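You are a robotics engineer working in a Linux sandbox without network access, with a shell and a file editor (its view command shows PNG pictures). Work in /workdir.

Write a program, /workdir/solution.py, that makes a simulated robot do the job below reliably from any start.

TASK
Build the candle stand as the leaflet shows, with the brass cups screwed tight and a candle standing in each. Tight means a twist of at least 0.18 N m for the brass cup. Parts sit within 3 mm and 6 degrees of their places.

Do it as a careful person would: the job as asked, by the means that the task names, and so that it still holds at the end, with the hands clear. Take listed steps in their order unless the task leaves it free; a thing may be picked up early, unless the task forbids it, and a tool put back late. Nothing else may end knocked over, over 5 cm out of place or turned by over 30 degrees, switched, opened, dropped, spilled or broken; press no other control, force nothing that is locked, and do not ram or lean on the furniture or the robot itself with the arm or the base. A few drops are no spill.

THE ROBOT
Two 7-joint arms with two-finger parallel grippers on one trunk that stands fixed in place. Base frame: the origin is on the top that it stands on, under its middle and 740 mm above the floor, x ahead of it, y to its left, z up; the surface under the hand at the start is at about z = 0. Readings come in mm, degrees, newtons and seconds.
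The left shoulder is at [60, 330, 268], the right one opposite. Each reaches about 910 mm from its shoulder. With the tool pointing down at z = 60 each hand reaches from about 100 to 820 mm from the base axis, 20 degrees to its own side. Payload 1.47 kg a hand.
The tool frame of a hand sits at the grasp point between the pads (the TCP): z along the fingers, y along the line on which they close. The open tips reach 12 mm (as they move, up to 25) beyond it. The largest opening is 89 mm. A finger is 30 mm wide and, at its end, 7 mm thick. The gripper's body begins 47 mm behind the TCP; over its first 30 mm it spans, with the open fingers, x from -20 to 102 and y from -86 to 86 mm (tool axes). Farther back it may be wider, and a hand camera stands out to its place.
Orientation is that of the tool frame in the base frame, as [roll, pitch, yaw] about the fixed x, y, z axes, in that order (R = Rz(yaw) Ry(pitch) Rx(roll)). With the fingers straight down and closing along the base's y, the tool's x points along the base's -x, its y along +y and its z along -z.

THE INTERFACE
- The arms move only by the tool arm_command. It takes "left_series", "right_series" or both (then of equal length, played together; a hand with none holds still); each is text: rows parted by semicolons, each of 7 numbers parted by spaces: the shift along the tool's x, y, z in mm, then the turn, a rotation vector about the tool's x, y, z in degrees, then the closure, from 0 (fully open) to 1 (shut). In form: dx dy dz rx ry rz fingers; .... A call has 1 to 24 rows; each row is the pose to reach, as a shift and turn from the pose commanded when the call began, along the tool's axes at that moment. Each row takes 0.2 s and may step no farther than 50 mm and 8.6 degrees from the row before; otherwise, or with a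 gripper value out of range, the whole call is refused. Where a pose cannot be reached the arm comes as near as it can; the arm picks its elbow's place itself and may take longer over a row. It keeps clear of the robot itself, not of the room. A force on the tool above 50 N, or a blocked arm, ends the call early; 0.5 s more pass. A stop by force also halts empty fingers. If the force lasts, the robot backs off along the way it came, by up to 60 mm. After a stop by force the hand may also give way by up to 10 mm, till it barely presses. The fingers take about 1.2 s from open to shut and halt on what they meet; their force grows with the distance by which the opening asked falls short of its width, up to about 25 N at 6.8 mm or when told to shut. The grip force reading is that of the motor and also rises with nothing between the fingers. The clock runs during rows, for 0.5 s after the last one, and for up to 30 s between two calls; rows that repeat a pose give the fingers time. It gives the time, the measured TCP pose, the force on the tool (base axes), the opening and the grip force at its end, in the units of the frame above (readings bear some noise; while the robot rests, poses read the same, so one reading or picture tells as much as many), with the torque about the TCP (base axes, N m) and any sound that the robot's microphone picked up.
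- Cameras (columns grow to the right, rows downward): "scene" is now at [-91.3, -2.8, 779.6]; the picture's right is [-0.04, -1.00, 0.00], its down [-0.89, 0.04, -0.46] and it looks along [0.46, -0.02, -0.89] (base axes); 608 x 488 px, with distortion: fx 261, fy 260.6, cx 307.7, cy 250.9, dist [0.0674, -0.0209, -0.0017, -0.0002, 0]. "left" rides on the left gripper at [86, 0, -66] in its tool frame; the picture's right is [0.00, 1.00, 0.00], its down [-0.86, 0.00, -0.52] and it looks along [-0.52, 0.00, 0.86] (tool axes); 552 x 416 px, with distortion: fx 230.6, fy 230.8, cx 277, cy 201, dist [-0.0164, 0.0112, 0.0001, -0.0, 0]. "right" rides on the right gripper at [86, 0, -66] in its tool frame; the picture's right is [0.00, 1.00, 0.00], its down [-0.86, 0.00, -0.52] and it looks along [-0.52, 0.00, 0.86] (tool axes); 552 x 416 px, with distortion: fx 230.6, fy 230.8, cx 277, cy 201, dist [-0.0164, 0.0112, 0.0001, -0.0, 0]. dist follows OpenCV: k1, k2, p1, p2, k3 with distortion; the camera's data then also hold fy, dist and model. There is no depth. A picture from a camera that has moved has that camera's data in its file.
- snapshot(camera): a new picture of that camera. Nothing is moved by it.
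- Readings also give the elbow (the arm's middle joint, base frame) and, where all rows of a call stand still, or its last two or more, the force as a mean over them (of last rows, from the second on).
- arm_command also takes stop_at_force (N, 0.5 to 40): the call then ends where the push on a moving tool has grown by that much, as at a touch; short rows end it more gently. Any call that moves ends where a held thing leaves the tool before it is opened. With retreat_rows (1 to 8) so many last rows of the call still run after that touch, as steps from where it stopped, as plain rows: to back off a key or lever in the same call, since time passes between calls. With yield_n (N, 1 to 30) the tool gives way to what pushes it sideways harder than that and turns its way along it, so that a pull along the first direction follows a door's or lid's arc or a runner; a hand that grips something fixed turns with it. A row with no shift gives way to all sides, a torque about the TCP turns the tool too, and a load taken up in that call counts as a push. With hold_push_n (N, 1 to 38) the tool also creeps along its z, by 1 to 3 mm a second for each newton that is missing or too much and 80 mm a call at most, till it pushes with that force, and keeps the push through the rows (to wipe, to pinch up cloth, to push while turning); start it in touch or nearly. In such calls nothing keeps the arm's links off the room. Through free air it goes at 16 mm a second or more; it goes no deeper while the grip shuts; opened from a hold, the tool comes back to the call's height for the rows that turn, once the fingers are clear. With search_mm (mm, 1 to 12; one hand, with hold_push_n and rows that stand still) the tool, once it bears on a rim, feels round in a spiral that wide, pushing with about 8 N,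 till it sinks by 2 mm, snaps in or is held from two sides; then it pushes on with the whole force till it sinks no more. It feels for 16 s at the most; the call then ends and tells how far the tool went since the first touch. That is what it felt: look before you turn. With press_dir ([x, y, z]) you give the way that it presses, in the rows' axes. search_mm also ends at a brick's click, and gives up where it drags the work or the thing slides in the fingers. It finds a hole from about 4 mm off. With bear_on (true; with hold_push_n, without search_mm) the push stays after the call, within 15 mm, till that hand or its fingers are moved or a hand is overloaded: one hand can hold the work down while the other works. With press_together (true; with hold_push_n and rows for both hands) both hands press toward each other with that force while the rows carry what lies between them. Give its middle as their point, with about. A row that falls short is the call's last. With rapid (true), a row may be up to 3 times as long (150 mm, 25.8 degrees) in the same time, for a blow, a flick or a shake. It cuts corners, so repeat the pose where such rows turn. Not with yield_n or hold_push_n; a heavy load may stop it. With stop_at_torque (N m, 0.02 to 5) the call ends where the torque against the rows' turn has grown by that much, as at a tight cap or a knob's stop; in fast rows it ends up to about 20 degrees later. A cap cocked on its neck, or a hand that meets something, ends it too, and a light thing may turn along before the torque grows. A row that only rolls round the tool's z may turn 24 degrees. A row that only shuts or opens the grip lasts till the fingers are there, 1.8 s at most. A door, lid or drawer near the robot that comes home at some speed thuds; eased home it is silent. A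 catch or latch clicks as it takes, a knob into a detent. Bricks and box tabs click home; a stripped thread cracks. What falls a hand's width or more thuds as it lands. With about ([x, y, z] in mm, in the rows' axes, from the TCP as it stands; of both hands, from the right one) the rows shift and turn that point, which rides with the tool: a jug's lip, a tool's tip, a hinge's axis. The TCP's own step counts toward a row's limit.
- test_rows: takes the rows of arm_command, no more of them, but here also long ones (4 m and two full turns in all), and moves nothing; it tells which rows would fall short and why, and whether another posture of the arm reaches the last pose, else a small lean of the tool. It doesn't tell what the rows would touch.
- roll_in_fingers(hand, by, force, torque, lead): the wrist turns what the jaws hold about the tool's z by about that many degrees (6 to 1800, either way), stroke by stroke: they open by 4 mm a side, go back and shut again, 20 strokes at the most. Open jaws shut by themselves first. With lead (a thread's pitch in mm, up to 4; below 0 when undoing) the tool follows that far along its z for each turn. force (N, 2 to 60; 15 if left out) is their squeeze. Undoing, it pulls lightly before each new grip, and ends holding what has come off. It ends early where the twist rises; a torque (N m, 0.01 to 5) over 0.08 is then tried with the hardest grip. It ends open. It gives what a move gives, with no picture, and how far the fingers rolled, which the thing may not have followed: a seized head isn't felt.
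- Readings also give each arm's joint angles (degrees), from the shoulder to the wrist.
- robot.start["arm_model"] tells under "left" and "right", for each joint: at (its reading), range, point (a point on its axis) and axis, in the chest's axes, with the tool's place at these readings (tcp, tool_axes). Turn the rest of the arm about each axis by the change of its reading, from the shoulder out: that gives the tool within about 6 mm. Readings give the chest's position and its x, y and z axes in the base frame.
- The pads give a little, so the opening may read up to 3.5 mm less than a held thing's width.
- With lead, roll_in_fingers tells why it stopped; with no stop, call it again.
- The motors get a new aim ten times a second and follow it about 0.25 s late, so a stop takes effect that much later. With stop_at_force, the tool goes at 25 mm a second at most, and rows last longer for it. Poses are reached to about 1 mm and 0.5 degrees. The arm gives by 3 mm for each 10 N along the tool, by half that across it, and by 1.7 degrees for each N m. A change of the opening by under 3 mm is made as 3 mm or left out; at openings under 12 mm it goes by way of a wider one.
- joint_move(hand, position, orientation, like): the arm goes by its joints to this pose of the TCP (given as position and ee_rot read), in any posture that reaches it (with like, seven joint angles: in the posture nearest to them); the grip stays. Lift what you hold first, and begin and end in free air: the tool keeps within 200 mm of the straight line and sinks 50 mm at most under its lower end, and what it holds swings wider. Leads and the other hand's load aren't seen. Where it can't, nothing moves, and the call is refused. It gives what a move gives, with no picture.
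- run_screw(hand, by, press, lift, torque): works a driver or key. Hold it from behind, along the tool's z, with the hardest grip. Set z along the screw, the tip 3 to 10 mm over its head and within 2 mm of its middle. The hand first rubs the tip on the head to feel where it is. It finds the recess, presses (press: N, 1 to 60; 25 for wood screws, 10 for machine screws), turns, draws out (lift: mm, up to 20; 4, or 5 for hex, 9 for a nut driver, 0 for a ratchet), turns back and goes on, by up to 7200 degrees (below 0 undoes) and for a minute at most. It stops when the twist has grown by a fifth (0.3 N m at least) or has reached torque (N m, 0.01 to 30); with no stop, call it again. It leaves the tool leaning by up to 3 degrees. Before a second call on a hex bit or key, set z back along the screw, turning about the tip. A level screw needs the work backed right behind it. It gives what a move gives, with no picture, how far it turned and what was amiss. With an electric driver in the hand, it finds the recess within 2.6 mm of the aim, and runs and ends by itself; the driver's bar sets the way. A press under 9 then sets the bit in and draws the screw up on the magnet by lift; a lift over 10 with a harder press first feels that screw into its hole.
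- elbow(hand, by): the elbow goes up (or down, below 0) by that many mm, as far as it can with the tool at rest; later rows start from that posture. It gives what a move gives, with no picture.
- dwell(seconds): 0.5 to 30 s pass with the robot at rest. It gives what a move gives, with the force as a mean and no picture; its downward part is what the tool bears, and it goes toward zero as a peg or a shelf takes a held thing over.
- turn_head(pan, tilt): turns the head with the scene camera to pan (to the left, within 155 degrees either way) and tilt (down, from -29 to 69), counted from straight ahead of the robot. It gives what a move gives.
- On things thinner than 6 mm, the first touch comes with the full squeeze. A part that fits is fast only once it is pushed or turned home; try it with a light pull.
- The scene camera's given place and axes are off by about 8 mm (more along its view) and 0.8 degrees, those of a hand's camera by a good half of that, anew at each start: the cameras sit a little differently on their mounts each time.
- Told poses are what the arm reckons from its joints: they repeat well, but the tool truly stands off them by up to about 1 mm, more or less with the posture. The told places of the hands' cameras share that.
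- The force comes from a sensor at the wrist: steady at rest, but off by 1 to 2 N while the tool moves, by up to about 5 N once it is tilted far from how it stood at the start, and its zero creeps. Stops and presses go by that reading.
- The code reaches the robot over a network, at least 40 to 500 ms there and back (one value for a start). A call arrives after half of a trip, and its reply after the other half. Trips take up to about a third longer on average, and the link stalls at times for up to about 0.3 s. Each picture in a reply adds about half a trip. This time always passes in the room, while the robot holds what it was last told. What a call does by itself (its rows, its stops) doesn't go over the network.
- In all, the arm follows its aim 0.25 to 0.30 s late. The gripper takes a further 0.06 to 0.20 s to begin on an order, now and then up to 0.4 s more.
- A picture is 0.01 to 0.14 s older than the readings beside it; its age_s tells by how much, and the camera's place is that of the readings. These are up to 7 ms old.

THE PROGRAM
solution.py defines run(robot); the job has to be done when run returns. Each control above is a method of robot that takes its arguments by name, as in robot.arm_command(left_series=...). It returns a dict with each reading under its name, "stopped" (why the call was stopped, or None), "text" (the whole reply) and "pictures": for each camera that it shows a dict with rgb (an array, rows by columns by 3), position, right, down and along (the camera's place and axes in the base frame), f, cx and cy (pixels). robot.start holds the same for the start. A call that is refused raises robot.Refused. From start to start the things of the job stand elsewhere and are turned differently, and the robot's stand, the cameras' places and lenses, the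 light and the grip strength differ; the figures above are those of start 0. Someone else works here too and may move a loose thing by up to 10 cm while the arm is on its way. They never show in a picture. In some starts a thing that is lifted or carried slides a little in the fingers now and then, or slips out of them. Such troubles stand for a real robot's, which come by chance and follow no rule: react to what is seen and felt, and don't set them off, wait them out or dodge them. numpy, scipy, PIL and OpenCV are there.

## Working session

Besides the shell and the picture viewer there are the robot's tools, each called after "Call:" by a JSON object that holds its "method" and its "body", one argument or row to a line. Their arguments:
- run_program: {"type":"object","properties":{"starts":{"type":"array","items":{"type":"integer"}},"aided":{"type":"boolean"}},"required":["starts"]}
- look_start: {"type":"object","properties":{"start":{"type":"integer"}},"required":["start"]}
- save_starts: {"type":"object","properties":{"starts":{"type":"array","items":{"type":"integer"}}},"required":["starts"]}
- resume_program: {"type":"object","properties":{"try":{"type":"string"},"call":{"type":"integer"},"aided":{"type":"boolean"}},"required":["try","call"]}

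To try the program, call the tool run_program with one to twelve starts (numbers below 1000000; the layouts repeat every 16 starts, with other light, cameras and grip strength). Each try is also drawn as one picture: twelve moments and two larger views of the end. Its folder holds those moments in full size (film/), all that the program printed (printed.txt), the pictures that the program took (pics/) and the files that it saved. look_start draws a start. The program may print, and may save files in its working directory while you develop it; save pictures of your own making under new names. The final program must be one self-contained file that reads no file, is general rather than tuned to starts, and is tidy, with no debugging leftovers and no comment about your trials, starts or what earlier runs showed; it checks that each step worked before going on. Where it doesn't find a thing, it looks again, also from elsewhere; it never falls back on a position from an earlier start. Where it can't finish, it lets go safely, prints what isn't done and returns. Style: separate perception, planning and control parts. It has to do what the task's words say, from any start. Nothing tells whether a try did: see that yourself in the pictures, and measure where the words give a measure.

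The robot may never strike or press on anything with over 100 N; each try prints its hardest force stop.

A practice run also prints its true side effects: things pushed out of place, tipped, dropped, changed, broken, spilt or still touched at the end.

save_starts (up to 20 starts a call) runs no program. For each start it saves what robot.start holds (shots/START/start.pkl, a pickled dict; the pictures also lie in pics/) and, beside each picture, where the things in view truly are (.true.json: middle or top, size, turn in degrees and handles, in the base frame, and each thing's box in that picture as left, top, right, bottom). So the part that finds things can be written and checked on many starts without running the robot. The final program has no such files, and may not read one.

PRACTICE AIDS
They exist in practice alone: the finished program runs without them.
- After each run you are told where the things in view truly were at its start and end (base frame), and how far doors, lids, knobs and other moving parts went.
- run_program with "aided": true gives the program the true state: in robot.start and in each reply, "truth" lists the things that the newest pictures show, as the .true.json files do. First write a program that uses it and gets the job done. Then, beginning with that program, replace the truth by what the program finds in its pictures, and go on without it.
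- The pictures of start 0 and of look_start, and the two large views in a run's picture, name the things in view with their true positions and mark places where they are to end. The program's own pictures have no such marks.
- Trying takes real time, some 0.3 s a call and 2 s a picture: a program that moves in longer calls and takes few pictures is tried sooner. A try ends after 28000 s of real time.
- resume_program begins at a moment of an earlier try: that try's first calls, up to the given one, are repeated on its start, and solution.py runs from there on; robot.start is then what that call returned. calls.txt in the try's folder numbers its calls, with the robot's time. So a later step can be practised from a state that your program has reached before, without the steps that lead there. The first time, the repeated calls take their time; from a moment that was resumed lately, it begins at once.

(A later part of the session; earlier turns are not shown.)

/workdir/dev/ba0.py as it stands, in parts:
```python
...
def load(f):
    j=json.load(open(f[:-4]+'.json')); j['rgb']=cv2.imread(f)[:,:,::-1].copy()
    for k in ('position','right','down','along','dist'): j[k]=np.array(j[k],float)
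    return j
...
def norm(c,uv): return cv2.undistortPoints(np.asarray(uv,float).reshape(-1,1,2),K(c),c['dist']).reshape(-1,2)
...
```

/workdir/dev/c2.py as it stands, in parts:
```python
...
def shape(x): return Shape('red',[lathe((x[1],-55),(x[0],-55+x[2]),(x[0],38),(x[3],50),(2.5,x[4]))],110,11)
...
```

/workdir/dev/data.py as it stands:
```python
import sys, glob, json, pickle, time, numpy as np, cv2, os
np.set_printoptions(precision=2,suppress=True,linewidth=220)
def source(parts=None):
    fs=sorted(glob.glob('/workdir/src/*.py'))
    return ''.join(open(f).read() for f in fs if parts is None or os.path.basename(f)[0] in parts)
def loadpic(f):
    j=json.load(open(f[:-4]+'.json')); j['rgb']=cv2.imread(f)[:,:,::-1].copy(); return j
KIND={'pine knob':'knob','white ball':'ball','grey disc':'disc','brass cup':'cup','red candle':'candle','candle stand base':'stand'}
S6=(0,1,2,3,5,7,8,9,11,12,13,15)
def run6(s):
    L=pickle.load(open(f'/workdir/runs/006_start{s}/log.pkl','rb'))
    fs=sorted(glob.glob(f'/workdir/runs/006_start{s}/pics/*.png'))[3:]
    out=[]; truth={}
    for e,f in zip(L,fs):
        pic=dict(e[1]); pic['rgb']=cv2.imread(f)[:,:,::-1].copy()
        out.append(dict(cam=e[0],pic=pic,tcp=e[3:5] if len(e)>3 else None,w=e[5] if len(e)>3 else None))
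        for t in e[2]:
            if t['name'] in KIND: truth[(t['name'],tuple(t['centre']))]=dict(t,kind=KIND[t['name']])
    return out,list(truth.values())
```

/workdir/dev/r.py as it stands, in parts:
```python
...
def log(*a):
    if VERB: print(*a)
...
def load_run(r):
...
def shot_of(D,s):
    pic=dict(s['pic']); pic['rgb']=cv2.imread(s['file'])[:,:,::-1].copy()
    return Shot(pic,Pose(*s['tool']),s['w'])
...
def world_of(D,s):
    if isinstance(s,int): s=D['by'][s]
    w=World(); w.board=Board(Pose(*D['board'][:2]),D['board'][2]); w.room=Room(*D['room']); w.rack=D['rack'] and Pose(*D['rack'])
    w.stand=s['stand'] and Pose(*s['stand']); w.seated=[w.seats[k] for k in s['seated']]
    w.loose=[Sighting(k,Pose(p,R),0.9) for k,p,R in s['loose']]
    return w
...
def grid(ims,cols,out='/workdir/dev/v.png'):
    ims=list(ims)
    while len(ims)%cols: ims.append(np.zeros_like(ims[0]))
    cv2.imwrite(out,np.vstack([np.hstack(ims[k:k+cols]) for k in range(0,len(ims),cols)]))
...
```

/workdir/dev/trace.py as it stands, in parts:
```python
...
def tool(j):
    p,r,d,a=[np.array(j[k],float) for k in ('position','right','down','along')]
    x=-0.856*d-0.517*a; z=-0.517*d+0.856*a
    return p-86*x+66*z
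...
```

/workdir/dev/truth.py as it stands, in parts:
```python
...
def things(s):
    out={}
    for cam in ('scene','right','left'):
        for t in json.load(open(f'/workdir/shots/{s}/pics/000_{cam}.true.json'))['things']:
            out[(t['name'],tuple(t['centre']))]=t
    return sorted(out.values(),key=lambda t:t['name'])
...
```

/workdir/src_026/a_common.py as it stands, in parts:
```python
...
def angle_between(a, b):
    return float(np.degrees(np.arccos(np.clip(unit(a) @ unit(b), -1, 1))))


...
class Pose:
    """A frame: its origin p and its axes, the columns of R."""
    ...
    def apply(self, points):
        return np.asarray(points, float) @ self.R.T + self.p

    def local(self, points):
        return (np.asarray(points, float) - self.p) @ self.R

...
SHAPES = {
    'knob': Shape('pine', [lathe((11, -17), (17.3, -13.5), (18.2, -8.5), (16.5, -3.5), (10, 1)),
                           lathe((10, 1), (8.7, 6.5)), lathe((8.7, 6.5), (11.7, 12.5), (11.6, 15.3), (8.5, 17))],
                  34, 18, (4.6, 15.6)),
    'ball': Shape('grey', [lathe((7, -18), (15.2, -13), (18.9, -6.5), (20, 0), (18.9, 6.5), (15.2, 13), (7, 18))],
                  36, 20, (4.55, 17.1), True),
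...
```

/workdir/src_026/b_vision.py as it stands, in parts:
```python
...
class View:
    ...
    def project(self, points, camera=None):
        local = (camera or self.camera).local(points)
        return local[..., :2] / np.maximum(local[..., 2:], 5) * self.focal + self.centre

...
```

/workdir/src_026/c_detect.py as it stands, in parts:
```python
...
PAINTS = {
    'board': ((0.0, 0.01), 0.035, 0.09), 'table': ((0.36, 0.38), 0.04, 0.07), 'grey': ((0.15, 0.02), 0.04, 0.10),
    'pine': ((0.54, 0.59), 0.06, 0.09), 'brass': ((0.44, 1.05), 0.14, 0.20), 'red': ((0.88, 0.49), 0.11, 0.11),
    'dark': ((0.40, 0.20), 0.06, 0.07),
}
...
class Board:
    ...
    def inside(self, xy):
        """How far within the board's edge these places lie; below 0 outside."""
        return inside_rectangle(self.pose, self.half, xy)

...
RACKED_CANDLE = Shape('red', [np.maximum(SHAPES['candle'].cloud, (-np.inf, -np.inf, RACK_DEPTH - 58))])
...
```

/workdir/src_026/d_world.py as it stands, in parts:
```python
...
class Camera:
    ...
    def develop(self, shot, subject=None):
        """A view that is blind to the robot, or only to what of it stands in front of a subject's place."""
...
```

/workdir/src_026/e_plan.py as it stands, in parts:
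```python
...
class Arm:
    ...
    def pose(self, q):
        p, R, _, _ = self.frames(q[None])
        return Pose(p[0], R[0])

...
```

Call:
{"method": "save_starts", "body": {
  "starts": [1020,1021,1022,1023,1024,1025,1026,1027,1028,1029,1030,1031,1032,1033,1034,1035,1036,1037,1038,1039]
}}

```text
shots/1020: start.pkl, pics/000_scene.true.json, pics/000_right.true.json, pics/000_left.true.json
shots/1021: start.pkl, pics/000_scene.true.json, pics/000_right.true.json, pics/000_left.true.json
shots/1022: start.pkl, pics/000_scene.true.json, pics/000_right.true.json, pics/000_left.true.json
shots/1023: start.pkl, pics/000_scene.true.json, pics/000_right.true.json, pics/000_left.true.json
shots/1024: start.pkl, pics/000_scene.true.json, pics/000_right.true.json, pics/000_left.true.json
shots/1025: start.pkl, pics/000_scene.true.json, pics/000_right.true.json, pics/000_left.true.json
shots/1026: start.pkl, pics/000_scene.true.json, pics/000_right.true.json, pics/000_left.true.json
shots/1027: start.pkl, pics/000_scene.true.json, pics/000_right.true.json, pics/000_left.true.json
shots/1028: start.pkl, pics/000_scene.true.json, pics/000_right.true.json, pics/000_left.true.json
shots/1029: start.pkl, pics/000_scene.true.json, pics/000_right.true.json, pics/000_left.true.json
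shots/1030: start.pkl, pics/000_scene.true.json, pics/000_right.true.json, pics/000_left.true.json
shots/1031: start.pkl, pics/000_scene.true.json, pics/000_right.true.json, pics/000_left.true.json
shots/1032: start.pkl, pics/000_scene.true.json, pics/000_right.true.json, pics/000_left.true.json
shots/1033: start.pkl, pics/000_scene.true.json, pics/000_right.true.json, pics/000_left.true.json
shots/1034: start.pkl, pics/000_scene.true.json, pics/000_right.true.json, pics/000_left.true.json
shots/1035: start.pkl, pics/000_scene.true.json, pics/000_right.true.json, pics/000_left.true.json
shots/1036: start.pkl, pics/000_scene.true.json, pics/000_right.true.json, pics/000_left.true.json
shots/1037: start.pkl, pics/000_scene.true.json, pics/000_right.true.json, pics/000_left.true.json
shots/1038: start.pkl, pics/000_scene.true.json, pics/000_right.true.json, pics/000_left.true.json
shots/1039: start.pkl, pics/000_scene.true.json, pics/000_right.true.json, pics/000_left.true.json
```

Call:
{"method": "save_starts", "body": {
  "starts": [1040,1041,1042,1043,1044,1045,1046,1047,1048,1049,1050,1051,1052,1053,1054,1055,1056,1057,1058,1059]
}}

```text
shots/1040: start.pkl, pics/000_scene.true.json, pics/000_right.true.json, pics/000_left.true.json
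shots/1041: start.pkl, pics/000_scene.true.json, pics/000_right.true.json, pics/000_left.true.json
shots/1042: start.pkl, pics/000_scene.true.json, pics/000_right.true.json, pics/000_left.true.json
shots/1043: start.pkl, pics/000_scene.true.json, pics/000_right.true.json, pics/000_left.true.json
shots/1044: start.pkl, pics/000_scene.true.json, pics/000_right.true.json, pics/000_left.true.json
shots/1045: start.pkl, pics/000_scene.true.json, pics/000_right.true.json, pics/000_left.true.json
shots/1046: start.pkl, pics/000_scene.true.json, pics/000_right.true.json, pics/000_left.true.json
shots/1047: start.pkl, pics/000_scene.true.json, pics/000_right.true.json, pics/000_left.true.json
shots/1048: start.pkl, pics/000_scene.true.json, pics/000_right.true.json, pics/000_left.true.json
shots/1049: start.pkl, pics/000_scene.true.json, pics/000_right.true.json, pics/000_left.true.json
shots/1050: start.pkl, pics/000_scene.true.json, pics/000_right.true.json, pics/000_left.true.json
shots/1051: start.pkl, pics/000_scene.true.json, pics/000_right.true.json, pics/000_left.true.json
shots/1052: start.pkl, pics/000_scene.true.json, pics/000_right.true.json, pics/000_left.true.json
shots/1053: start.pkl, pics/000_scene.true.json, pics/000_right.true.json, pics/000_left.true.json
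shots/1054: start.pkl, pics/000_scene.true.json, pics/000_right.true.json, pics/000_left.true.json
shots/1055: start.pkl, pics/000_scene.true.json, pics/000_right.true.json, pics/000_left.true.json
shots/1056: start.pkl, pics/000_scene.true.json, pics/000_right.true.json, pics/000_left.true.json
shots/1057: start.pkl, pics/000_scene.true.json, pics/000_right.true.json, pics/000_left.true.json
shots/1058: start.pkl, pics/000_scene.true.json, pics/000_right.true.json, pics/000_left.true.json
shots/1059: start.pkl, pics/000_scene.true.json, pics/000_right.true.json, pics/000_left.true.json
```

Call:
{"method": "save_starts", "body": {
  "starts": [1060,1061,1062,1063,1064,1065,1066,1067,1068,1069,1070,1071,1072,1073,1074,1075,1076,1077,1078,1079]
}}

```text
shots/1060: start.pkl, pics/000_scene.true.json, pics/000_right.true.json, pics/000_left.true.json
shots/1061: start.pkl, pics/000_scene.true.json, pics/000_right.true.json, pics/000_left.true.json
shots/1062: start.pkl, pics/000_scene.true.json, pics/000_right.true.json, pics/000_left.true.json
shots/1063: start.pkl, pics/000_scene.true.json, pics/000_right.true.json, pics/000_left.true.json
shots/1064: start.pkl, pics/000_scene.true.json, pics/000_right.true.json, pics/000_left.true.json
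shots/1065: start.pkl, pics/000_scene.true.json, pics/000_right.true.json, pics/000_left.true.json
shots/1066: start.pkl, pics/000_scene.true.json, pics/000_right.true.json, pics/000_left.true.json
shots/1067: start.pkl, pics/000_scene.true.json, pics/000_right.true.json, pics/000_left.true.json
shots/1068: start.pkl, pics/000_scene.true.json, pics/000_right.true.json, pics/000_left.true.json
shots/1069: start.pkl, pics/000_scene.true.json, pics/000_right.true.json, pics/000_left.true.json
shots/1070: start.pkl, pics/000_scene.true.json, pics/000_right.true.json, pics/000_left.true.json
shots/1071: start.pkl, pics/000_scene.true.json, pics/000_right.true.json, pics/000_left.true.json
shots/1072: start.pkl, pics/000_scene.true.json, pics/000_right.true.json, pics/000_left.true.json
shots/1073: start.pkl, pics/000_scene.true.json, pics/000_right.true.json, pics/000_left.true.json
shots/1074: start.pkl, pics/000_scene.true.json, pics/000_right.true.json, pics/000_left.true.json
shots/1075: start.pkl, pics/000_scene.true.json, pics/000_right.true.json, pics/000_left.true.json
shots/1076: start.pkl, pics/000_scene.true.json, pics/000_right.true.json, pics/000_left.true.json
shots/1077: start.pkl, pics/000_scene.true.json, pics/000_right.true.json, pics/000_left.true.json
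shots/1078: start.pkl, pics/000_scene.true.json, pics/000_right.true.json, pics/000_left.true.json
shots/1079: start.pkl, pics/000_scene.true.json, pics/000_right.true.json, pics/000_left.true.json
```

```bash
cd /workdir; sed -n 1,40p dev/p1.py; cat dev/truth.py | head -30; python3 -c "
import json;d=json.load(open('shots/217/pics/000_scene.true.json'));print(json.dumps(d)[:900])"
```

```text
import sys; sys.path.insert(0,'/workdir/dev')
from data import *
from truth import things
def log(*a): pass
exec(source('abcde'))
BOARDS={7:(337,76,-90)}
EXTRA={9:[('ball',(165,-419,18),0)]}
def true_world(s):
    T=things(s); w=World(); st=pickle.load(open(f'/workdir/shots/{s}/start.pkl','rb'))
    b=[t for t in T if 'work board' in t['name']]; bx,by,yaw=BOARDS.get(s) or (*b[0]['centre'][:2],b[0]['yaw'])
    w.board=Board(Pose([bx,by,9],turn(Z*yaw)),np.array([450,175.]))
    ry=-24 if s==9 else by; rx=337 if s==9 else bx
    w.room=Room(rx+396,ry-615,ry+560,(rx+192,ry-210,ry+212))
    for t in T:
        k=KIND.get(t['name']); c=np.array(t['centre'],float)
        if k=='stand':
            R=turn(Z*t['yaw']); R=turn(Y*-t['tilt'])@R
            w.stand=Pose(c-R[:,2]*45.5,R)
            if not t['tilt']: w.stand.p[2]=37
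        elif k:
            R=turn(Y*-t['tilt']) if k!='ball' else turn(Z*40)@turn(Y*t['tilt'])
            w.loose.append(Sighting(k,Pose(c,R),0.9))
    for k,c,tl in EXTRA.get(s,[]): w.loose.append(Sighting(k,Pose(c),0.9))
    w.rack=rectangle(np.float32([x.pose.p[:2] for x in w.loose if x.kind=='candle']),RACK_TOP)[0]
    return w,{h:Arm(h,st) for h in ('left','right')},st
if __name__=='__main__':
  for s in map(int,sys.argv[1:]):
    w,arms,st=true_world(s); t0=time.time()
    restq={(h,k):arms[h].posture(hand_pose(h,*RESTS[k])) for h in arms for k in range(len(RESTS))}
    idle=lambda h,k: arms[other_side(h)].balls(restq[other_side(h),k][None],True)[0]
    msg=''
    if not stands_firmly(w):
        pl=level_places(w); msg=f'move {w.stand.p.round()} -> '
        if pl:
            mv=[plan_stand_move(arms[h],w,pl[0],obstacles_of(w,idle(h,0),but_stand=True),restq[h,0]) for h in arms]
            msg+=f'{pl[0].p.round()} turn {turn_vector(pl[0].R@w.stand.R.T)[2]:.0f} {[m and round(m[0].cost+m[1].cost,1) for m in mv]} {time.time()-t0:.1f}s'; w.stand=pl[0]
    print('==',s,msg); out=[]
    for seat in w.seats:
        t0=time.time()
        for k in range(len(RESTS)):
import json,sys,pickle
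def things(s):
    out={}
    for cam in ('scene','right','left'):
        for t in json.load(open(f'/workdir/shots/{s}/pics/000_{cam}.true.json'))['things']:
            out[(t['name'],tuple(t['centre']))]=t
    return sorted(out.values(),key=lambda t:t['name'])
if __name__=='__main__':
  for s in map(int,sys.argv[1:]):
    d=pickle.load(open(f'/workdir/shots/{s}/start.pkl','rb'))
    print('== start',s,'L',d['left_position'],d['left_ee_rot'],'R',d['right_position'],d['right_ee_rot'])
    T=things(s)
    for n in sorted(set(t['name'] for t in T)):
        print('  ',n[-10:], ' | '.join(f"{t['centre'][0]:.0f},{t['centre'][1]:.0f},{t['centre'][2]:.0f}"+(f" T{t['tilt']}" if t['tilt'] else '')+(f" y{t['yaw']:.0f} {t['size']}" if 'stand' in n else '') for t in T if t['name']==n))
{"time_s": 0.0, "things": [{"name": "candle stand base", "centre": [167.0, -23.0, 83.0], "size": [300.0, 85.0, 147.0], "yaw": 110.0, "tilt": 0, "foot_top_z": [9.0, 156.0], "box": [248, 241, 342, 311]}, {"name": "pine knob", "centre": [324.0, -20.0, 26.0], "size": [37.0, 35.0, 34.0], "yaw": -158.0, "tilt": 0, "foot_top_z": [9.0, 43.0], "box": [281, 227, 292, 239]}, {"name": "white ball", "centre": [337.0, -229.0, 27.0], "size": [40.0, 38.0, 36.0], "yaw": 60.0, "tilt": 0, "foot_top_z": [9.0, 45.0], "box": [338, 213, 349, 224]}, {"name": "pine knob", "centre": [306.0, 312.0, 26.0], "size": [37.0, 35.0, 34.0], "yaw": -172.0, "tilt": 0, "foot_top_z": [9.0, 43.0], "box": [181, 251, 194, 262]}, {"name": "grey disc", "centre": [232.0, -450.0, 19.0], "size": [48.0, 46.0, 20.0], "yaw": 84.0, "tilt": 0, "foot_top_z": [9.0, 29.0], "box": [405, 227, 421, 240]}, {"name": "white ball", "centre": [600.0
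```

```bash
cd /workdir/dev && cat > y6.py <<'EOF'
from truth import things
import glob,pickle,numpy as np,collections
np.set_printoptions(precision=0,suppress=True,linewidth=200)
S=sorted(int(f.split('/')[-2]) for f in glob.glob('/workdir/shots/*/start.pkl'))
for lay in range(16):
    ref=None
    for s in [s for s in S if s%16==lay]:
        T=things(s); d=pickle.load(open(f'/workdir/shots/{s}/start.pkl','rb'))
        b=[t for t in T if 'work board' in t['name']]; st=[t for t in T if t['name'].endswith('base')]
        P=[(t['name'].split()[-1],np.array(t['centre'][:2])) for t in T if t['name'].split()[-1] in('knob','ball','disc')]
        near=[(k,p,min(np.linalg.norm(p-(60,330)),np.linalg.norm(p-(60,-330)),np.linalg.norm(p))) for k,p in P]
        q=[d[h+'_joint angles'] for h in ('left','right')]
        print(lay,s,'board',b and np.array(b[0]['centre'][:2]),b and b[0]['yaw'],'stand',st and np.array(st[0]['centre'][:2]),'n',len(P),'q3',[int(x[2]) for x in q],*['%s%s d%.0f'%x for x in near if x[2]<130])
EOF
python3 y6.py
```

```text
0 0 board [391.  33.] -91.0 stand [306.  33.] n 8 q3 [30, 8]
0 1008 board [391.  33.] -90.0 stand [306.  33.] n 8 q3 [-47, 4]
0 1024 board [391.  33.] -91.0 stand [306.  33.] n 8 q3 [-49, 10]
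0 1040 board [] [] stand [306.  33.] n 8 q3 [-36, 14]
0 1056 board [391.  33.] -90.0 stand [306.  33.] n 8 q3 [-40, -5]
0 1072 board [391.  33.] -90.0 stand [306.  33.] n 8 q3 [21, 4]
1 1 board [337. -24.] -90.0 stand [139.  16.] n 8 q3 [-48, 1] knob[-22. 102.] d104
1 1009 board [337. -24.] -90.0 stand [139.  16.] n 8 q3 [-21, 3] knob[-22. 102.] d104
1 1025 board [] [] stand [139.  16.] n 8 q3 [-20, 12] knob[-22. 102.] d104
1 1041 board [337. -24.] -90.0 stand [139.  16.] n 8 q3 [-36, -4] knob[-22. 102.] d104
1 1057 board [] [] stand [139.  16.] n 8 q3 [28, 11] knob[-22. 102.] d104
1 1073 board [337. -24.] -90.0 stand [139.  16.] n 7 q3 [63, 27] knob[-22. 102.] d104
2 2 board [387. -74.] -90.0 stand [302. -74.] n 8 q3 [-7, -22] ball[  95. -244.] d93
2 1010 board [387. -74.] -90.0 stand [302. -74.] n 8 q3 [-47, -57] ball[  95. -244.] d93
2 1026 board [387. -74.] -90.0 stand [302. -74.] n 8 q3 [3, -47] ball[  95. -244.] d93
2 1042 board [387. -74.] -90.0 stand [302. -74.] n 8 q3 [-6, -44] ball[  95. -244.] d93
2 1058 board [387. -74.] -90.0 stand [302. -74.] n 8 q3 [-48, -24] ball[  95. -244.] d93
2 1074 board [387. -74.] -90.0 stand [302. -74.] n 8 q3 [-12, -43] ball[  95. -244.] d93
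3 3 board [387. -24.] -90.0 stand [ 305. -105.] n 8 q3 [-12, -22] knob[100.  43.] d109
3 1011 board [387. -24.] -90.0 stand [ 305. -105.] n 8 q3 [-24, -24] knob[100.  43.] d109
3 1027 board [387. -24.] -90.0 stand [ 305. -105.] n 8 q3 [-22, -51] knob[100.  43.] d109
3 1043 board [387. -24.] -90.0 stand [ 305. -105.] n 8 q3 [-22, -51] knob[100.  43.] d109
3 1059 board [387. -24.] -90.0 stand [ 305. -105.] n 8 q3 [-12, -20] knob[100.  43.] d109
3 1075 board [387. -24.] -90.0 stand [ 305. -105.] n 8 q3 [-24, -24] knob[100.  43.] d109
4 4 board [ 387. -124.] -90.0 stand [ 302. -124.] n 8 q3 [5, -46]
4 1012 board [ 387. -124.] -90.0 stand [ 302. -124.] n 8 q3 [-13, -24]
4 1028 board [ 387. -124.] -90.0 stand [ 302. -124.] n 8 q3 [-7, -45]
4 1044 board [ 387. -124.] -90.0 stand [ 302. -124.] n 8 q3 [-8, -47]
4 1060 board [ 387. -124.] -90.0 stand [ 302. -124.] n 8 q3 [-15, -39]
4 1076 board [ 387. -124.] -90.0 stand [ 302. -124.] n 8 q3 [-7, -25]
5 5 board [387. -24.] -90.0 stand [238.  -5.] n 8 q3 [-15, -50]
5 1013 board [387. -24.] -90.0 stand [238.  -5.] n 8 q3 [-24, -24]
5 1029 board [387. -24.] -90.0 stand [238.  -5.] n 8 q3 [-22, -13]
5 1045 board [387. -24.] -90.0 stand [238.  -5.] n 8 q3 [-14, -20]
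5 1061 board [387. -24.] -90.0 stand [238.  -5.] n 8 q3 [-24, -49]
5 1077 board [387. -24.] -90.0 stand [238.  -5.] n 8 q3 [-14, -22]
6 6 board [392. -20.] -90.0 stand [194.  23.] n 8 q3 [-50, 0]
6 1014 board [] [] stand [194.  23.] n 8 q3 [37, 22]
6 1030 board [392. -20.] -90.0 stand [194.  23.] n 8 q3 [49, 3]
6 1046 board [392. -20.] -90.0 stand [194.  23.] n 8 q3 [29, 3]
6 1062 board [392. -20.] -90.0 stand [194.  23.] n 8 q3 [-40, 1]
6 1078 board [392. -20.] -90.0 stand [194.  23.] n 8 q3 [39, 3]
7 7 board [] [] stand [252.  76.] n 8 q3 [23, 9] disc[103.  22.] d105
7 1015 board [337.  76.] -90.0 stand [252.  76.] n 8 q3 [3, 5] disc[103.  22.] d105
7 1031 board [337.  76.] -90.0 stand [252.  76.] n 8 q3 [16, 4] disc[103.  22.] d105
7 1047 board [337.  76.] -90.0 stand [252.  76.] n 8 q3 [9, 4] disc[103.  22.] d105
7 1063 board [] [] stand [252.  76.] n 8 q3 [14, 10] disc[103.  22.] d105
7 1079 board [] [] stand [252.  76.] n 8 q3 [20, 14] disc[103.  22.] d105
8 8 board [337. -74.] -90.0 stand [252. -74.] n 8 q3 [0, -25] disc[173. 268.] d129
8 1000 board [337. -74.] -90.0 stand [252. -74.] n 8 q3 [-21, -25] disc[173. 268.] d129
8 1016 board [] [] stand [252. -74.] n 8 q3 [-3, -55] disc[173. 268.] d129
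8 1032 board [337. -74.] -90.0 stand [252. -74.] n 8 q3 [-10, -47] disc[173. 268.] d129
8 1048 board [337. -74.] -90.0 stand [252. -74.] n 8 q3 [-19, -49] disc[173. 268.] d129
8 1064 board [337. -74.] -90.0 stand [252. -74.] n 8 q3 [-20, -46] disc[173. 268.] d129
9 9 board [335. -44.] -90.0 stand [167. -23.] n 7 q3 [-47, -24] knob[ 43. 233.] d98
9 217 board [335. -44.] -90.0 stand [167. -23.] n 7 q3 [-24, -10] knob[ 43. 233.] d98
9 1001 board [335. -44.] -90.0 stand [167. -23.] n 7 q3 [-65, -51] knob[ 43. 233.] d98
9 1017 board [335. -44.] -90.0 stand [167. -23.] n 8 q3 [-42, -8] knob[ 43. 233.] d98
9 1033 board [] [] stand [167. -23.] n 8 q3 [-41, 0] knob[ 43. 233.] d98
9 1049 board [335. -44.] -90.0 stand [167. -23.] n 7 q3 [-45, -30] knob[ 43. 233.] d98
9 1065 board [335. -44.] -90.0 stand [167. -23.] n 8 q3 [-15, -18] knob[ 43. 233.] d98
10 10 board [387. -24.] -90.0 stand [194.  25.] n 8 q3 [-42, -4] disc[ 93. 211.] d123
10 218 board [387. -24.] -90.0 stand [194.  25.] n 7 q3 [-111, -6] disc[ 93. 211.] d123
10 1002 board [] [] stand [194.  25.] n 8 q3 [-18, 3] disc[ 93. 211.] d123
10 1018 board [387. -24.] -90.0 stand [194.  25.] n 8 q3 [-62, -12] disc[ 93. 211.] d123
10 1034 board [387. -24.] -90.0 stand [194.  25.] n 7 q3 [-111, -6] disc[ 93. 211.] d123
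10 1050 board [387. -24.] -90.0 stand [194.  25.] n 8 q3 [-58, -51] disc[ 93. 211.] d123
10 1066 board [] [] stand [194.  25.] n 8 q3 [-47, 26] disc[ 93. 211.] d123
11 11 board [387. -24.] -90.0 stand [ 324. -166.] n 8 q3 [-7, -38] ball[ 176. -340.] d116
11 1003 board [387. -24.] -90.0 stand [ 324. -166.] n 8 q3 [-20, -37] ball[ 176. -340.] d116
11 1019 board [387. -24.] -90.0 stand [ 324. -166.] n 8 q3 [-5, -36] ball[ 176. -340.] d116
11 1035 board [387. -24.] -90.0 stand [ 324. -166.] n 8 q3 [-23, -56] ball[ 176. -340.] d116
11 1051 board [387. -24.] -90.0 stand [ 324. -166.] n 8 q3 [-9, -37] ball[ 176. -340.] d116
11 1067 board [387. -24.] -90.0 stand [ 324. -166.] n 8 q3 [-9, -39] ball[ 176. -340.] d116
12 12 board [391.  33.] -90.0 stand [268.  49.] n 8 q3 [18, 0] knob[151. 251.] d121 ball[ 88. -51.] d102
12 1004 board [391.  33.] -90.0 stand [268.  49.] n 8 q3 [62, 2] knob[151. 250.] d121 ball[ 88. -51.] d102
12 1020 board [391.  33.] -90.0 stand [268.  49.] n 8 q3 [-31, 8] knob[151. 250.] d121 ball[ 88. -51.] d102
12 1036 board [391.  33.] -90.0 stand [268.  49.] n 8 q3 [-45, 3] knob[151. 250.] d121 ball[ 88. -51.] d102
12 1052 board [] [] stand [268.  49.] n 8 q3 [-45, 22] knob[151. 251.] d121 ball[ 88. -51.] d102
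12 1068 board [391.  33.] -90.0 stand [268.  49.] n 8 q3 [-17, 1] knob[151. 250.] d121 ball[ 88. -51.] d102
13 13 board [389. -24.] -90.0 stand [238. -37.] n 8 q3 [-22, -23] disc[55. 85.] d101
13 1005 board [389. -24.] -90.0 stand [238. -37.] n 8 q3 [-24, -21] disc[55. 85.] d101
13 1021 board [389. -24.] -90.0 stand [238. -37.] n 8 q3 [-22, -47] disc[55. 85.] d101
13 1037 board [389. -24.] -90.0 stand [238. -37.] n 8 q3 [-23, -49] disc[55. 85.] d101
13 1053 board [389. -24.] -90.0 stand [238. -37.] n 8 q3 [-16, -50] disc[55. 85.] d101
13 1069 board [389. -24.] -90.0 stand [238. -37.] n 8 q3 [-13, -25] disc[55. 85.] d101
14 14 board [391. -28.] -90.0 stand [177. -32.] n 8 q3 [-44, -7]
14 1006 board [391. -28.] -90.0 stand [178. -32.] n 8 q3 [-16, -51]
14 1022 board [391. -28.] -90.0 stand [177. -32.] n 8 q3 [-47, 0]
14 1038 board [391. -28.] -90.0 stand [178. -32.] n 8 q3 [-16, -51]
14 1054 board [391. -28.] -90.0 stand [178. -32.] n 8 q3 [-51, -10]
14 1070 board [391. -28.] -90.0 stand [177. -32.] n 8 q3 [-26, 0]
15 15 board [387. -24.] -90.0 stand [316. -26.] n 8 q3 [-44, -23]
15 1007 board [387. -24.] -90.0 stand [316. -26.] n 8 q3 [-28, -4]
15 1023 board [387. -24.] -90.0 stand [316. -26.] n 8 q3 [-17, -50]
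15 1039 board [387. -24.] -90.0 stand [316. -26.] n 8 q3 [-36, 0]
15 1055 board [387. -24.] -90.0 stand [316. -26.] n 8 q3 [-42, -18]
15 1071 board [387. -24.] -90.0 stand [316. -26.] n 8 q3 [-18, -50]
```

```bash
cd /workdir/dev && cat > y7.py <<'EOF'
# collect all refit events with truth
from r import *
import r,re,os
r.VERB=False
ev=[]
runs=[d for d in sorted(glob.glob('/workdir/runs/0[12]*_start*')) if os.path.exists(d+'/shots.pkl') and d.split('/')[-1][:3]>='012']
for run in runs:
    name=run.split('/')[-1]
    D=load_run(name); L=open(run+'/log.txt').read().split('\n')
    for i,l in enumerate(L):
        if ' refit ' in l and 'candle' not in l:
            m=re.search(r'pic (\d+)',L[i-1])
            if not m: continue
            n=int(m.group(1)); s=D['by'].get(n)
            if not s or 'file' not in s or not s['truth']: continue
            w=world_of(D,s); tool=Pose(*s['tool']); kind=l.split()[2]
            k=min([k for k,p in enumerate(w.loose) if p.kind==kind],key=lambda k:np.linalg.norm((w.loose[k].pose.p-tool.p)[:2])); part=w.loose[k]
            c=[t for t in s['truth'] if KIND.get(t[0])==kind]
            if not c: continue
            t=min(c,key=lambda t:np.linalg.norm(np.array(t[1])-part.pose.p))
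            cam=np.array(s['pic']['position']); elev=90-angle_between(cam-part.pose.p,Z)
            m=re.search(r'e ([\d.]+) q ([\d.]+)',l); e,q=(float(m.group(1)),float(m.group(2))) if m else (np.nan,float(l.split()[-1]))
            ev.append(dict(run=name,n=n,kind=kind,k=k,true=np.array(t[1],float),tilt=t[3],elev=elev,dist=np.linalg.norm(cam-part.pose.p),e=e,q=q,off=np.linalg.norm(np.array(t[1])-part.pose.p),table=w.board.inside(part.pose.p)<0))
pickle.dump(ev,open('ev.pkl','wb')); print(len(ev))
for kind in ('knob','ball','disc','cup'):
    for lo,hi in ((0,35),(35,45),(45,60),(60,91)):
        for table in (0,1):
            v=[x['q'] for x in ev if x['kind']==kind and lo<=x['elev']<hi and x['table']==table and x['off']<5 and not x['tilt']]
            if v: print(kind,lo,hi,'table' if table else 'board',len(v),np.percentile(v,[0,10,50]))
for x in ev:
    if x['q']<0.62 and x['off']<7: print(x['run'],x['n'],x['kind'],x['true'],'T',x['tilt'],'elev %.0f d %.0f e %.2f q %.2f off %.1f'%(x['elev'],x['dist'],x['e'],x['q'],x['off']))
EOF
python3 y7.py
```

```text
1780
knob 0 35 table 4 [0.27 0.32 0.42]
knob 35 45 table 23 [0.31 0.32 0.36]
knob 45 60 board 168 [0.53 0.78 0.9 ]
knob 45 60 table 27 [0.42 0.47 0.74]
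knob 60 91 board 181 [0.91 0.97 0.99]
knob 60 91 table 53 [0.64 0.66 0.87]
ball 0 35 table 9 [0.52 0.56 0.62]
ball 35 45 board 3 [0.92 0.92 0.94]
ball 35 45 table 4 [0.95 0.95 0.97]
ball 45 60 board 157 [0.85 0.93 0.98]
ball 45 60 table 15 [0.72 0.74 0.87]
ball 60 91 board 164 [0.96 0.99 1.  ]
ball 60 91 table 26 [0.83 0.9  0.99]
disc 35 45 board 17 [0.79 0.83 0.89]
disc 35 45 table 10 [0.74 0.75 0.81]
disc 45 60 board 72 [0.67 0.77 0.87]
disc 45 60 table 15 [0.85 0.86 0.91]
disc 60 91 board 90 [0.76 0.83 0.92]
disc 60 91 table 26 [0.8  0.82 0.96]
cup 45 60 board 203 [0.67 0.9  0.97]
cup 60 91 board 223 [0.86 0.89 0.91]
012_start0 16 knob [163. -64.  17.] T 0 elev 56 d 155 e 0.71 q 0.58 off 1.2
012_start13 18 knob [497.   8.  26.] T 0 elev 56 d 156 e 0.77 q 0.58 off 1.8
012_start9 30 knob [ 43. 233.  17.] T 0 elev 31 d 131 e 0.60 q 0.49 off 0.5
013_start18 54 ball [  95. -244.   18.] T 0 elev 30 d 137 e 0.63 q 0.57 off 1.0
013_start21 50 knob [384.  77.  24.] T 105 elev 78 d 174 e 0.59 q 0.58 off 3.6
013_start23 28 knob [113. 180.  17.] T 0 elev 43 d 141 e 0.63 q 0.33 off 0.8
013_start23 43 knob [113. 180.  17.] T 0 elev 43 d 141 e 0.59 q 0.32 off 0.6
013_start23 58 knob [113. 180.  17.] T 0 elev 43 d 140 e 0.62 q 0.31 off 0.6
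013_start23 73 knob [113. 180.  17.] T 0 elev 43 d 141 e 0.60 q 0.34 off 0.6
013_start23 88 knob [113. 180.  17.] T 0 elev 43 d 141 e 0.60 q 0.32 off 0.7
013_start23 103 knob [113. 180.  17.] T 0 elev 42 d 141 e 0.63 q 0.36 off 0.8
013_start23 118 knob [113. 180.  17.] T 0 elev 43 d 141 e 0.64 q 0.34 off 0.4
013_start23 133 knob [113. 180.  17.] T 0 elev 43 d 141 e 0.62 q 0.34 off 0.9
013_start28 28 knob [151. 250.  17.] T 0 elev 37 d 136 e 0.73 q 0.60 off 1.3
013_start29 18 knob [497.   8.  26.] T 0 elev 56 d 156 e 0.75 q 0.53 off 0.5
013_start41 31 knob [ 43. 233.  17.] T 0 elev 31 d 131 e 0.62 q 0.43 off 1.5
014_start18 55 ball [  95. -244.   18.] T 0 elev 30 d 137 e 0.69 q 0.58 off 0.9
014_start23 28 knob [113. 180.  17.] T 0 elev 43 d 141 e 0.65 q 0.35 off 0.6
014_start28 28 knob [151. 250.  17.] T 0 elev 37 d 136 e 0.70 q 0.59 off 1.5
014_start29 18 knob [497.   8.  26.] T 0 elev 56 d 156 e 0.75 q 0.53 off 1.0
014_start32 22 knob [163. -64.  17.] T 0 elev 56 d 155 e 0.70 q 0.48 off 0.6
016_start43 86 ball [ 176. -340.   19.] T 100 elev 29 d 135 e 0.57 q 0.52 off 1.5
016_start48 16 knob [163. -64.  17.] T 0 elev 56 d 155 e 0.65 q 0.45 off 1.1
016_start52 31 knob [196. -92.  20.] T 27 elev 37 d 136 e 0.82 q 0.60 off 1.8
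016_start55 40 knob [108. 170.  17.] T 0 elev 43 d 141 e 0.62 q 0.35 off 0.3
016_start56 30 knob [135. 144.  15.] T 105 elev 66 d 284 e 0.59 q 0.60 off 3.4
016_start60 33 knob [151. 251.  17.] T 0 elev 37 d 136 e 0.73 q 0.50 off 0.7
017_start64 22 knob [163. -64.  17.] T 0 elev 57 d 156 e 0.66 q 0.46 off 0.5
017_start65 30 knob [-22. 102.  17.] T 0 elev 56 d 155 e 0.72 q 0.56 off 1.0
017_start66 52 ball [  95. -244.   18.] T 0 elev 30 d 136 e 0.60 q 0.57 off 1.6
017_start71 28 knob [113. 180.  17.] T 0 elev 43 d 141 e 0.62 q 0.36 off 1.7
017_start73 30 knob [ 43. 233.  17.] T 0 elev 31 d 131 e 0.59 q 0.42 off 1.6
017_start75 52 ball [ 176. -340.   19.] T 100 elev 37 d 142 e 0.73 q 0.60 off 0.8
017_start75 54 ball [ 176. -340.   19.] T 100 elev 29 d 135 e 0.61 q 0.57 off 1.5
019_start79 28 knob [154. 220.  17.] T 0 elev 43 d 141 e 0.62 q 0.60 off 1.1
019_start87 30 knob [113. 180.  17.] T 0 elev 43 d 141 e 0.65 q 0.33 off 0.6
023_start129 35 knob [-22. 102.  17.] T 0 elev 56 d 156 e 0.68 q 0.59 off 0.5
023_start97 29 knob [-22. 102.  17.] T 0 elev 49 d 162 e 0.75 q 0.48 off 4.6
024_start98 19 knob [374. 133.  26.] T 0 elev 56 d 155 e 0.76 q 0.53 off 1.0
024_start98 56 ball [  95. -244.   18.] T 0 elev 30 d 135 e 0.65 q 0.52 off 1.8
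028_start217 29 knob [ 43. 233.  17.] T 0 elev 48 d 169 e 0.61 q 0.42 off 0.4
028_start217 30 knob [ 43. 233.  17.] T 0 elev 31 d 132 e 0.36 q 0.27 off 2.2
```

```bash
cd /workdir/dev && cat > y8.py <<'EOF'
from r import *
import r
r.VERB=False
ev=pickle.load(open('ev.pkl','rb')); rng=np.random.default_rng(0); Ds={}
groups={'knob table near':[], 'knob board near':[], 'knob far':[], 'cup':[], 'candle':[], 'table':[]}
def chroma(v,tint): return cv2.GaussianBlur(v.colour,(0,0),0.6)[...,1:]-tint
def inside(v,shape,pose):
    m=np.zeros(v.blind.shape,np.uint8)
    for p in shape.pieces: cv2.fillConvexPoly(m,cv2.convexHull(np.clip(v.project(pose.apply(p)),-3000,3000).round().astype(np.int32)),1)
    return (cv2.erode(m,np.ones((7,7),np.uint8))>0)&(v.blind==0)
for x in ev:
    if x['kind'] not in('knob','cup') or x['tilt'] or x['off']>4: continue
    g='cup' if x['kind']=='cup' else 'knob far' if x['dist']>190 else 'knob table near' if x['table'] else 'knob board near'
    if g!='knob table near' and rng.random()>0.3: continue
    D=Ds.get(x['run']) or Ds.setdefault(x['run'],load_run(x['run'])); s=D['by'][x['n']]; w=world_of(D,s); cam=D['cam'][s['side']]
    v=cam.develop(shot_of(D,s),x['true']); c=chroma(v,cam.tint)
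    m=inside(v,SHAPES[x['kind']],w.loose[x['k']].pose)
    if m.sum()>20: groups[g].append(c[m][rng.integers(m.sum(),size=300)])
    m=v.paint['table']>0.3
    if m.sum()>20: groups['table'].append(c[m][rng.integers(m.sum(),size=100)])
    for p in w.loose:
        if p.kind=='candle' and v.camera.local(p.pose.p)[2]>80:
            m=inside(v,RACKED_CANDLE,p.pose)
            if m.sum()>50: groups['candle'].append(c[m][rng.integers(m.sum(),size=200)])
ims=[]
for g,l in groups.items():
    P=np.vstack(l); H=np.histogram2d(P[:,1],P[:,0],bins=125,range=((-0.1,1.9),(-0.1,1.9)))[0]
    im=cv2.resize(cv2.applyColorMap((np.sqrt(H/H.max())*255).astype(np.uint8),cv2.COLORMAP_INFERNO),(500,500),interpolation=cv2.INTER_NEAREST)
    for name,(mean,a,b) in PAINTS.items():
        c=tuple(int((m+0.1)*250) for m in mean); cv2.ellipse(im,c,(int(a*250*1.5),int(b*250*1.5)),np.degrees(np.arctan2(-0.6,0.8)),0,360,(0,255,0)); cv2.putText(im,name,c,0,0.4,(255,255,255))
    cv2.putText(im,g+' %d'%len(l),(250,14),0,0.5,(0,255,255)); ims.append(im); print(g,np.percentile(P,[10,50,90],axis=0).ravel())
pickle.dump(groups,open('chroma.pkl','wb'))
grid(ims,3)
EOF
python3 y8.py
```

```text
knob table near [0.47 0.38 0.6  0.65 0.68 0.85]
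knob board near [0.47 0.41 0.55 0.61 0.62 0.7 ]
knob far [0.51 0.52 0.57 0.63 0.65 0.75]
cup [0.37 0.85 0.47 1.16 0.69 1.46]
candle [0.85 0.44 0.92 0.5  0.97 0.56]
table [0.28 0.26 0.33 0.34 0.38 0.42]
```

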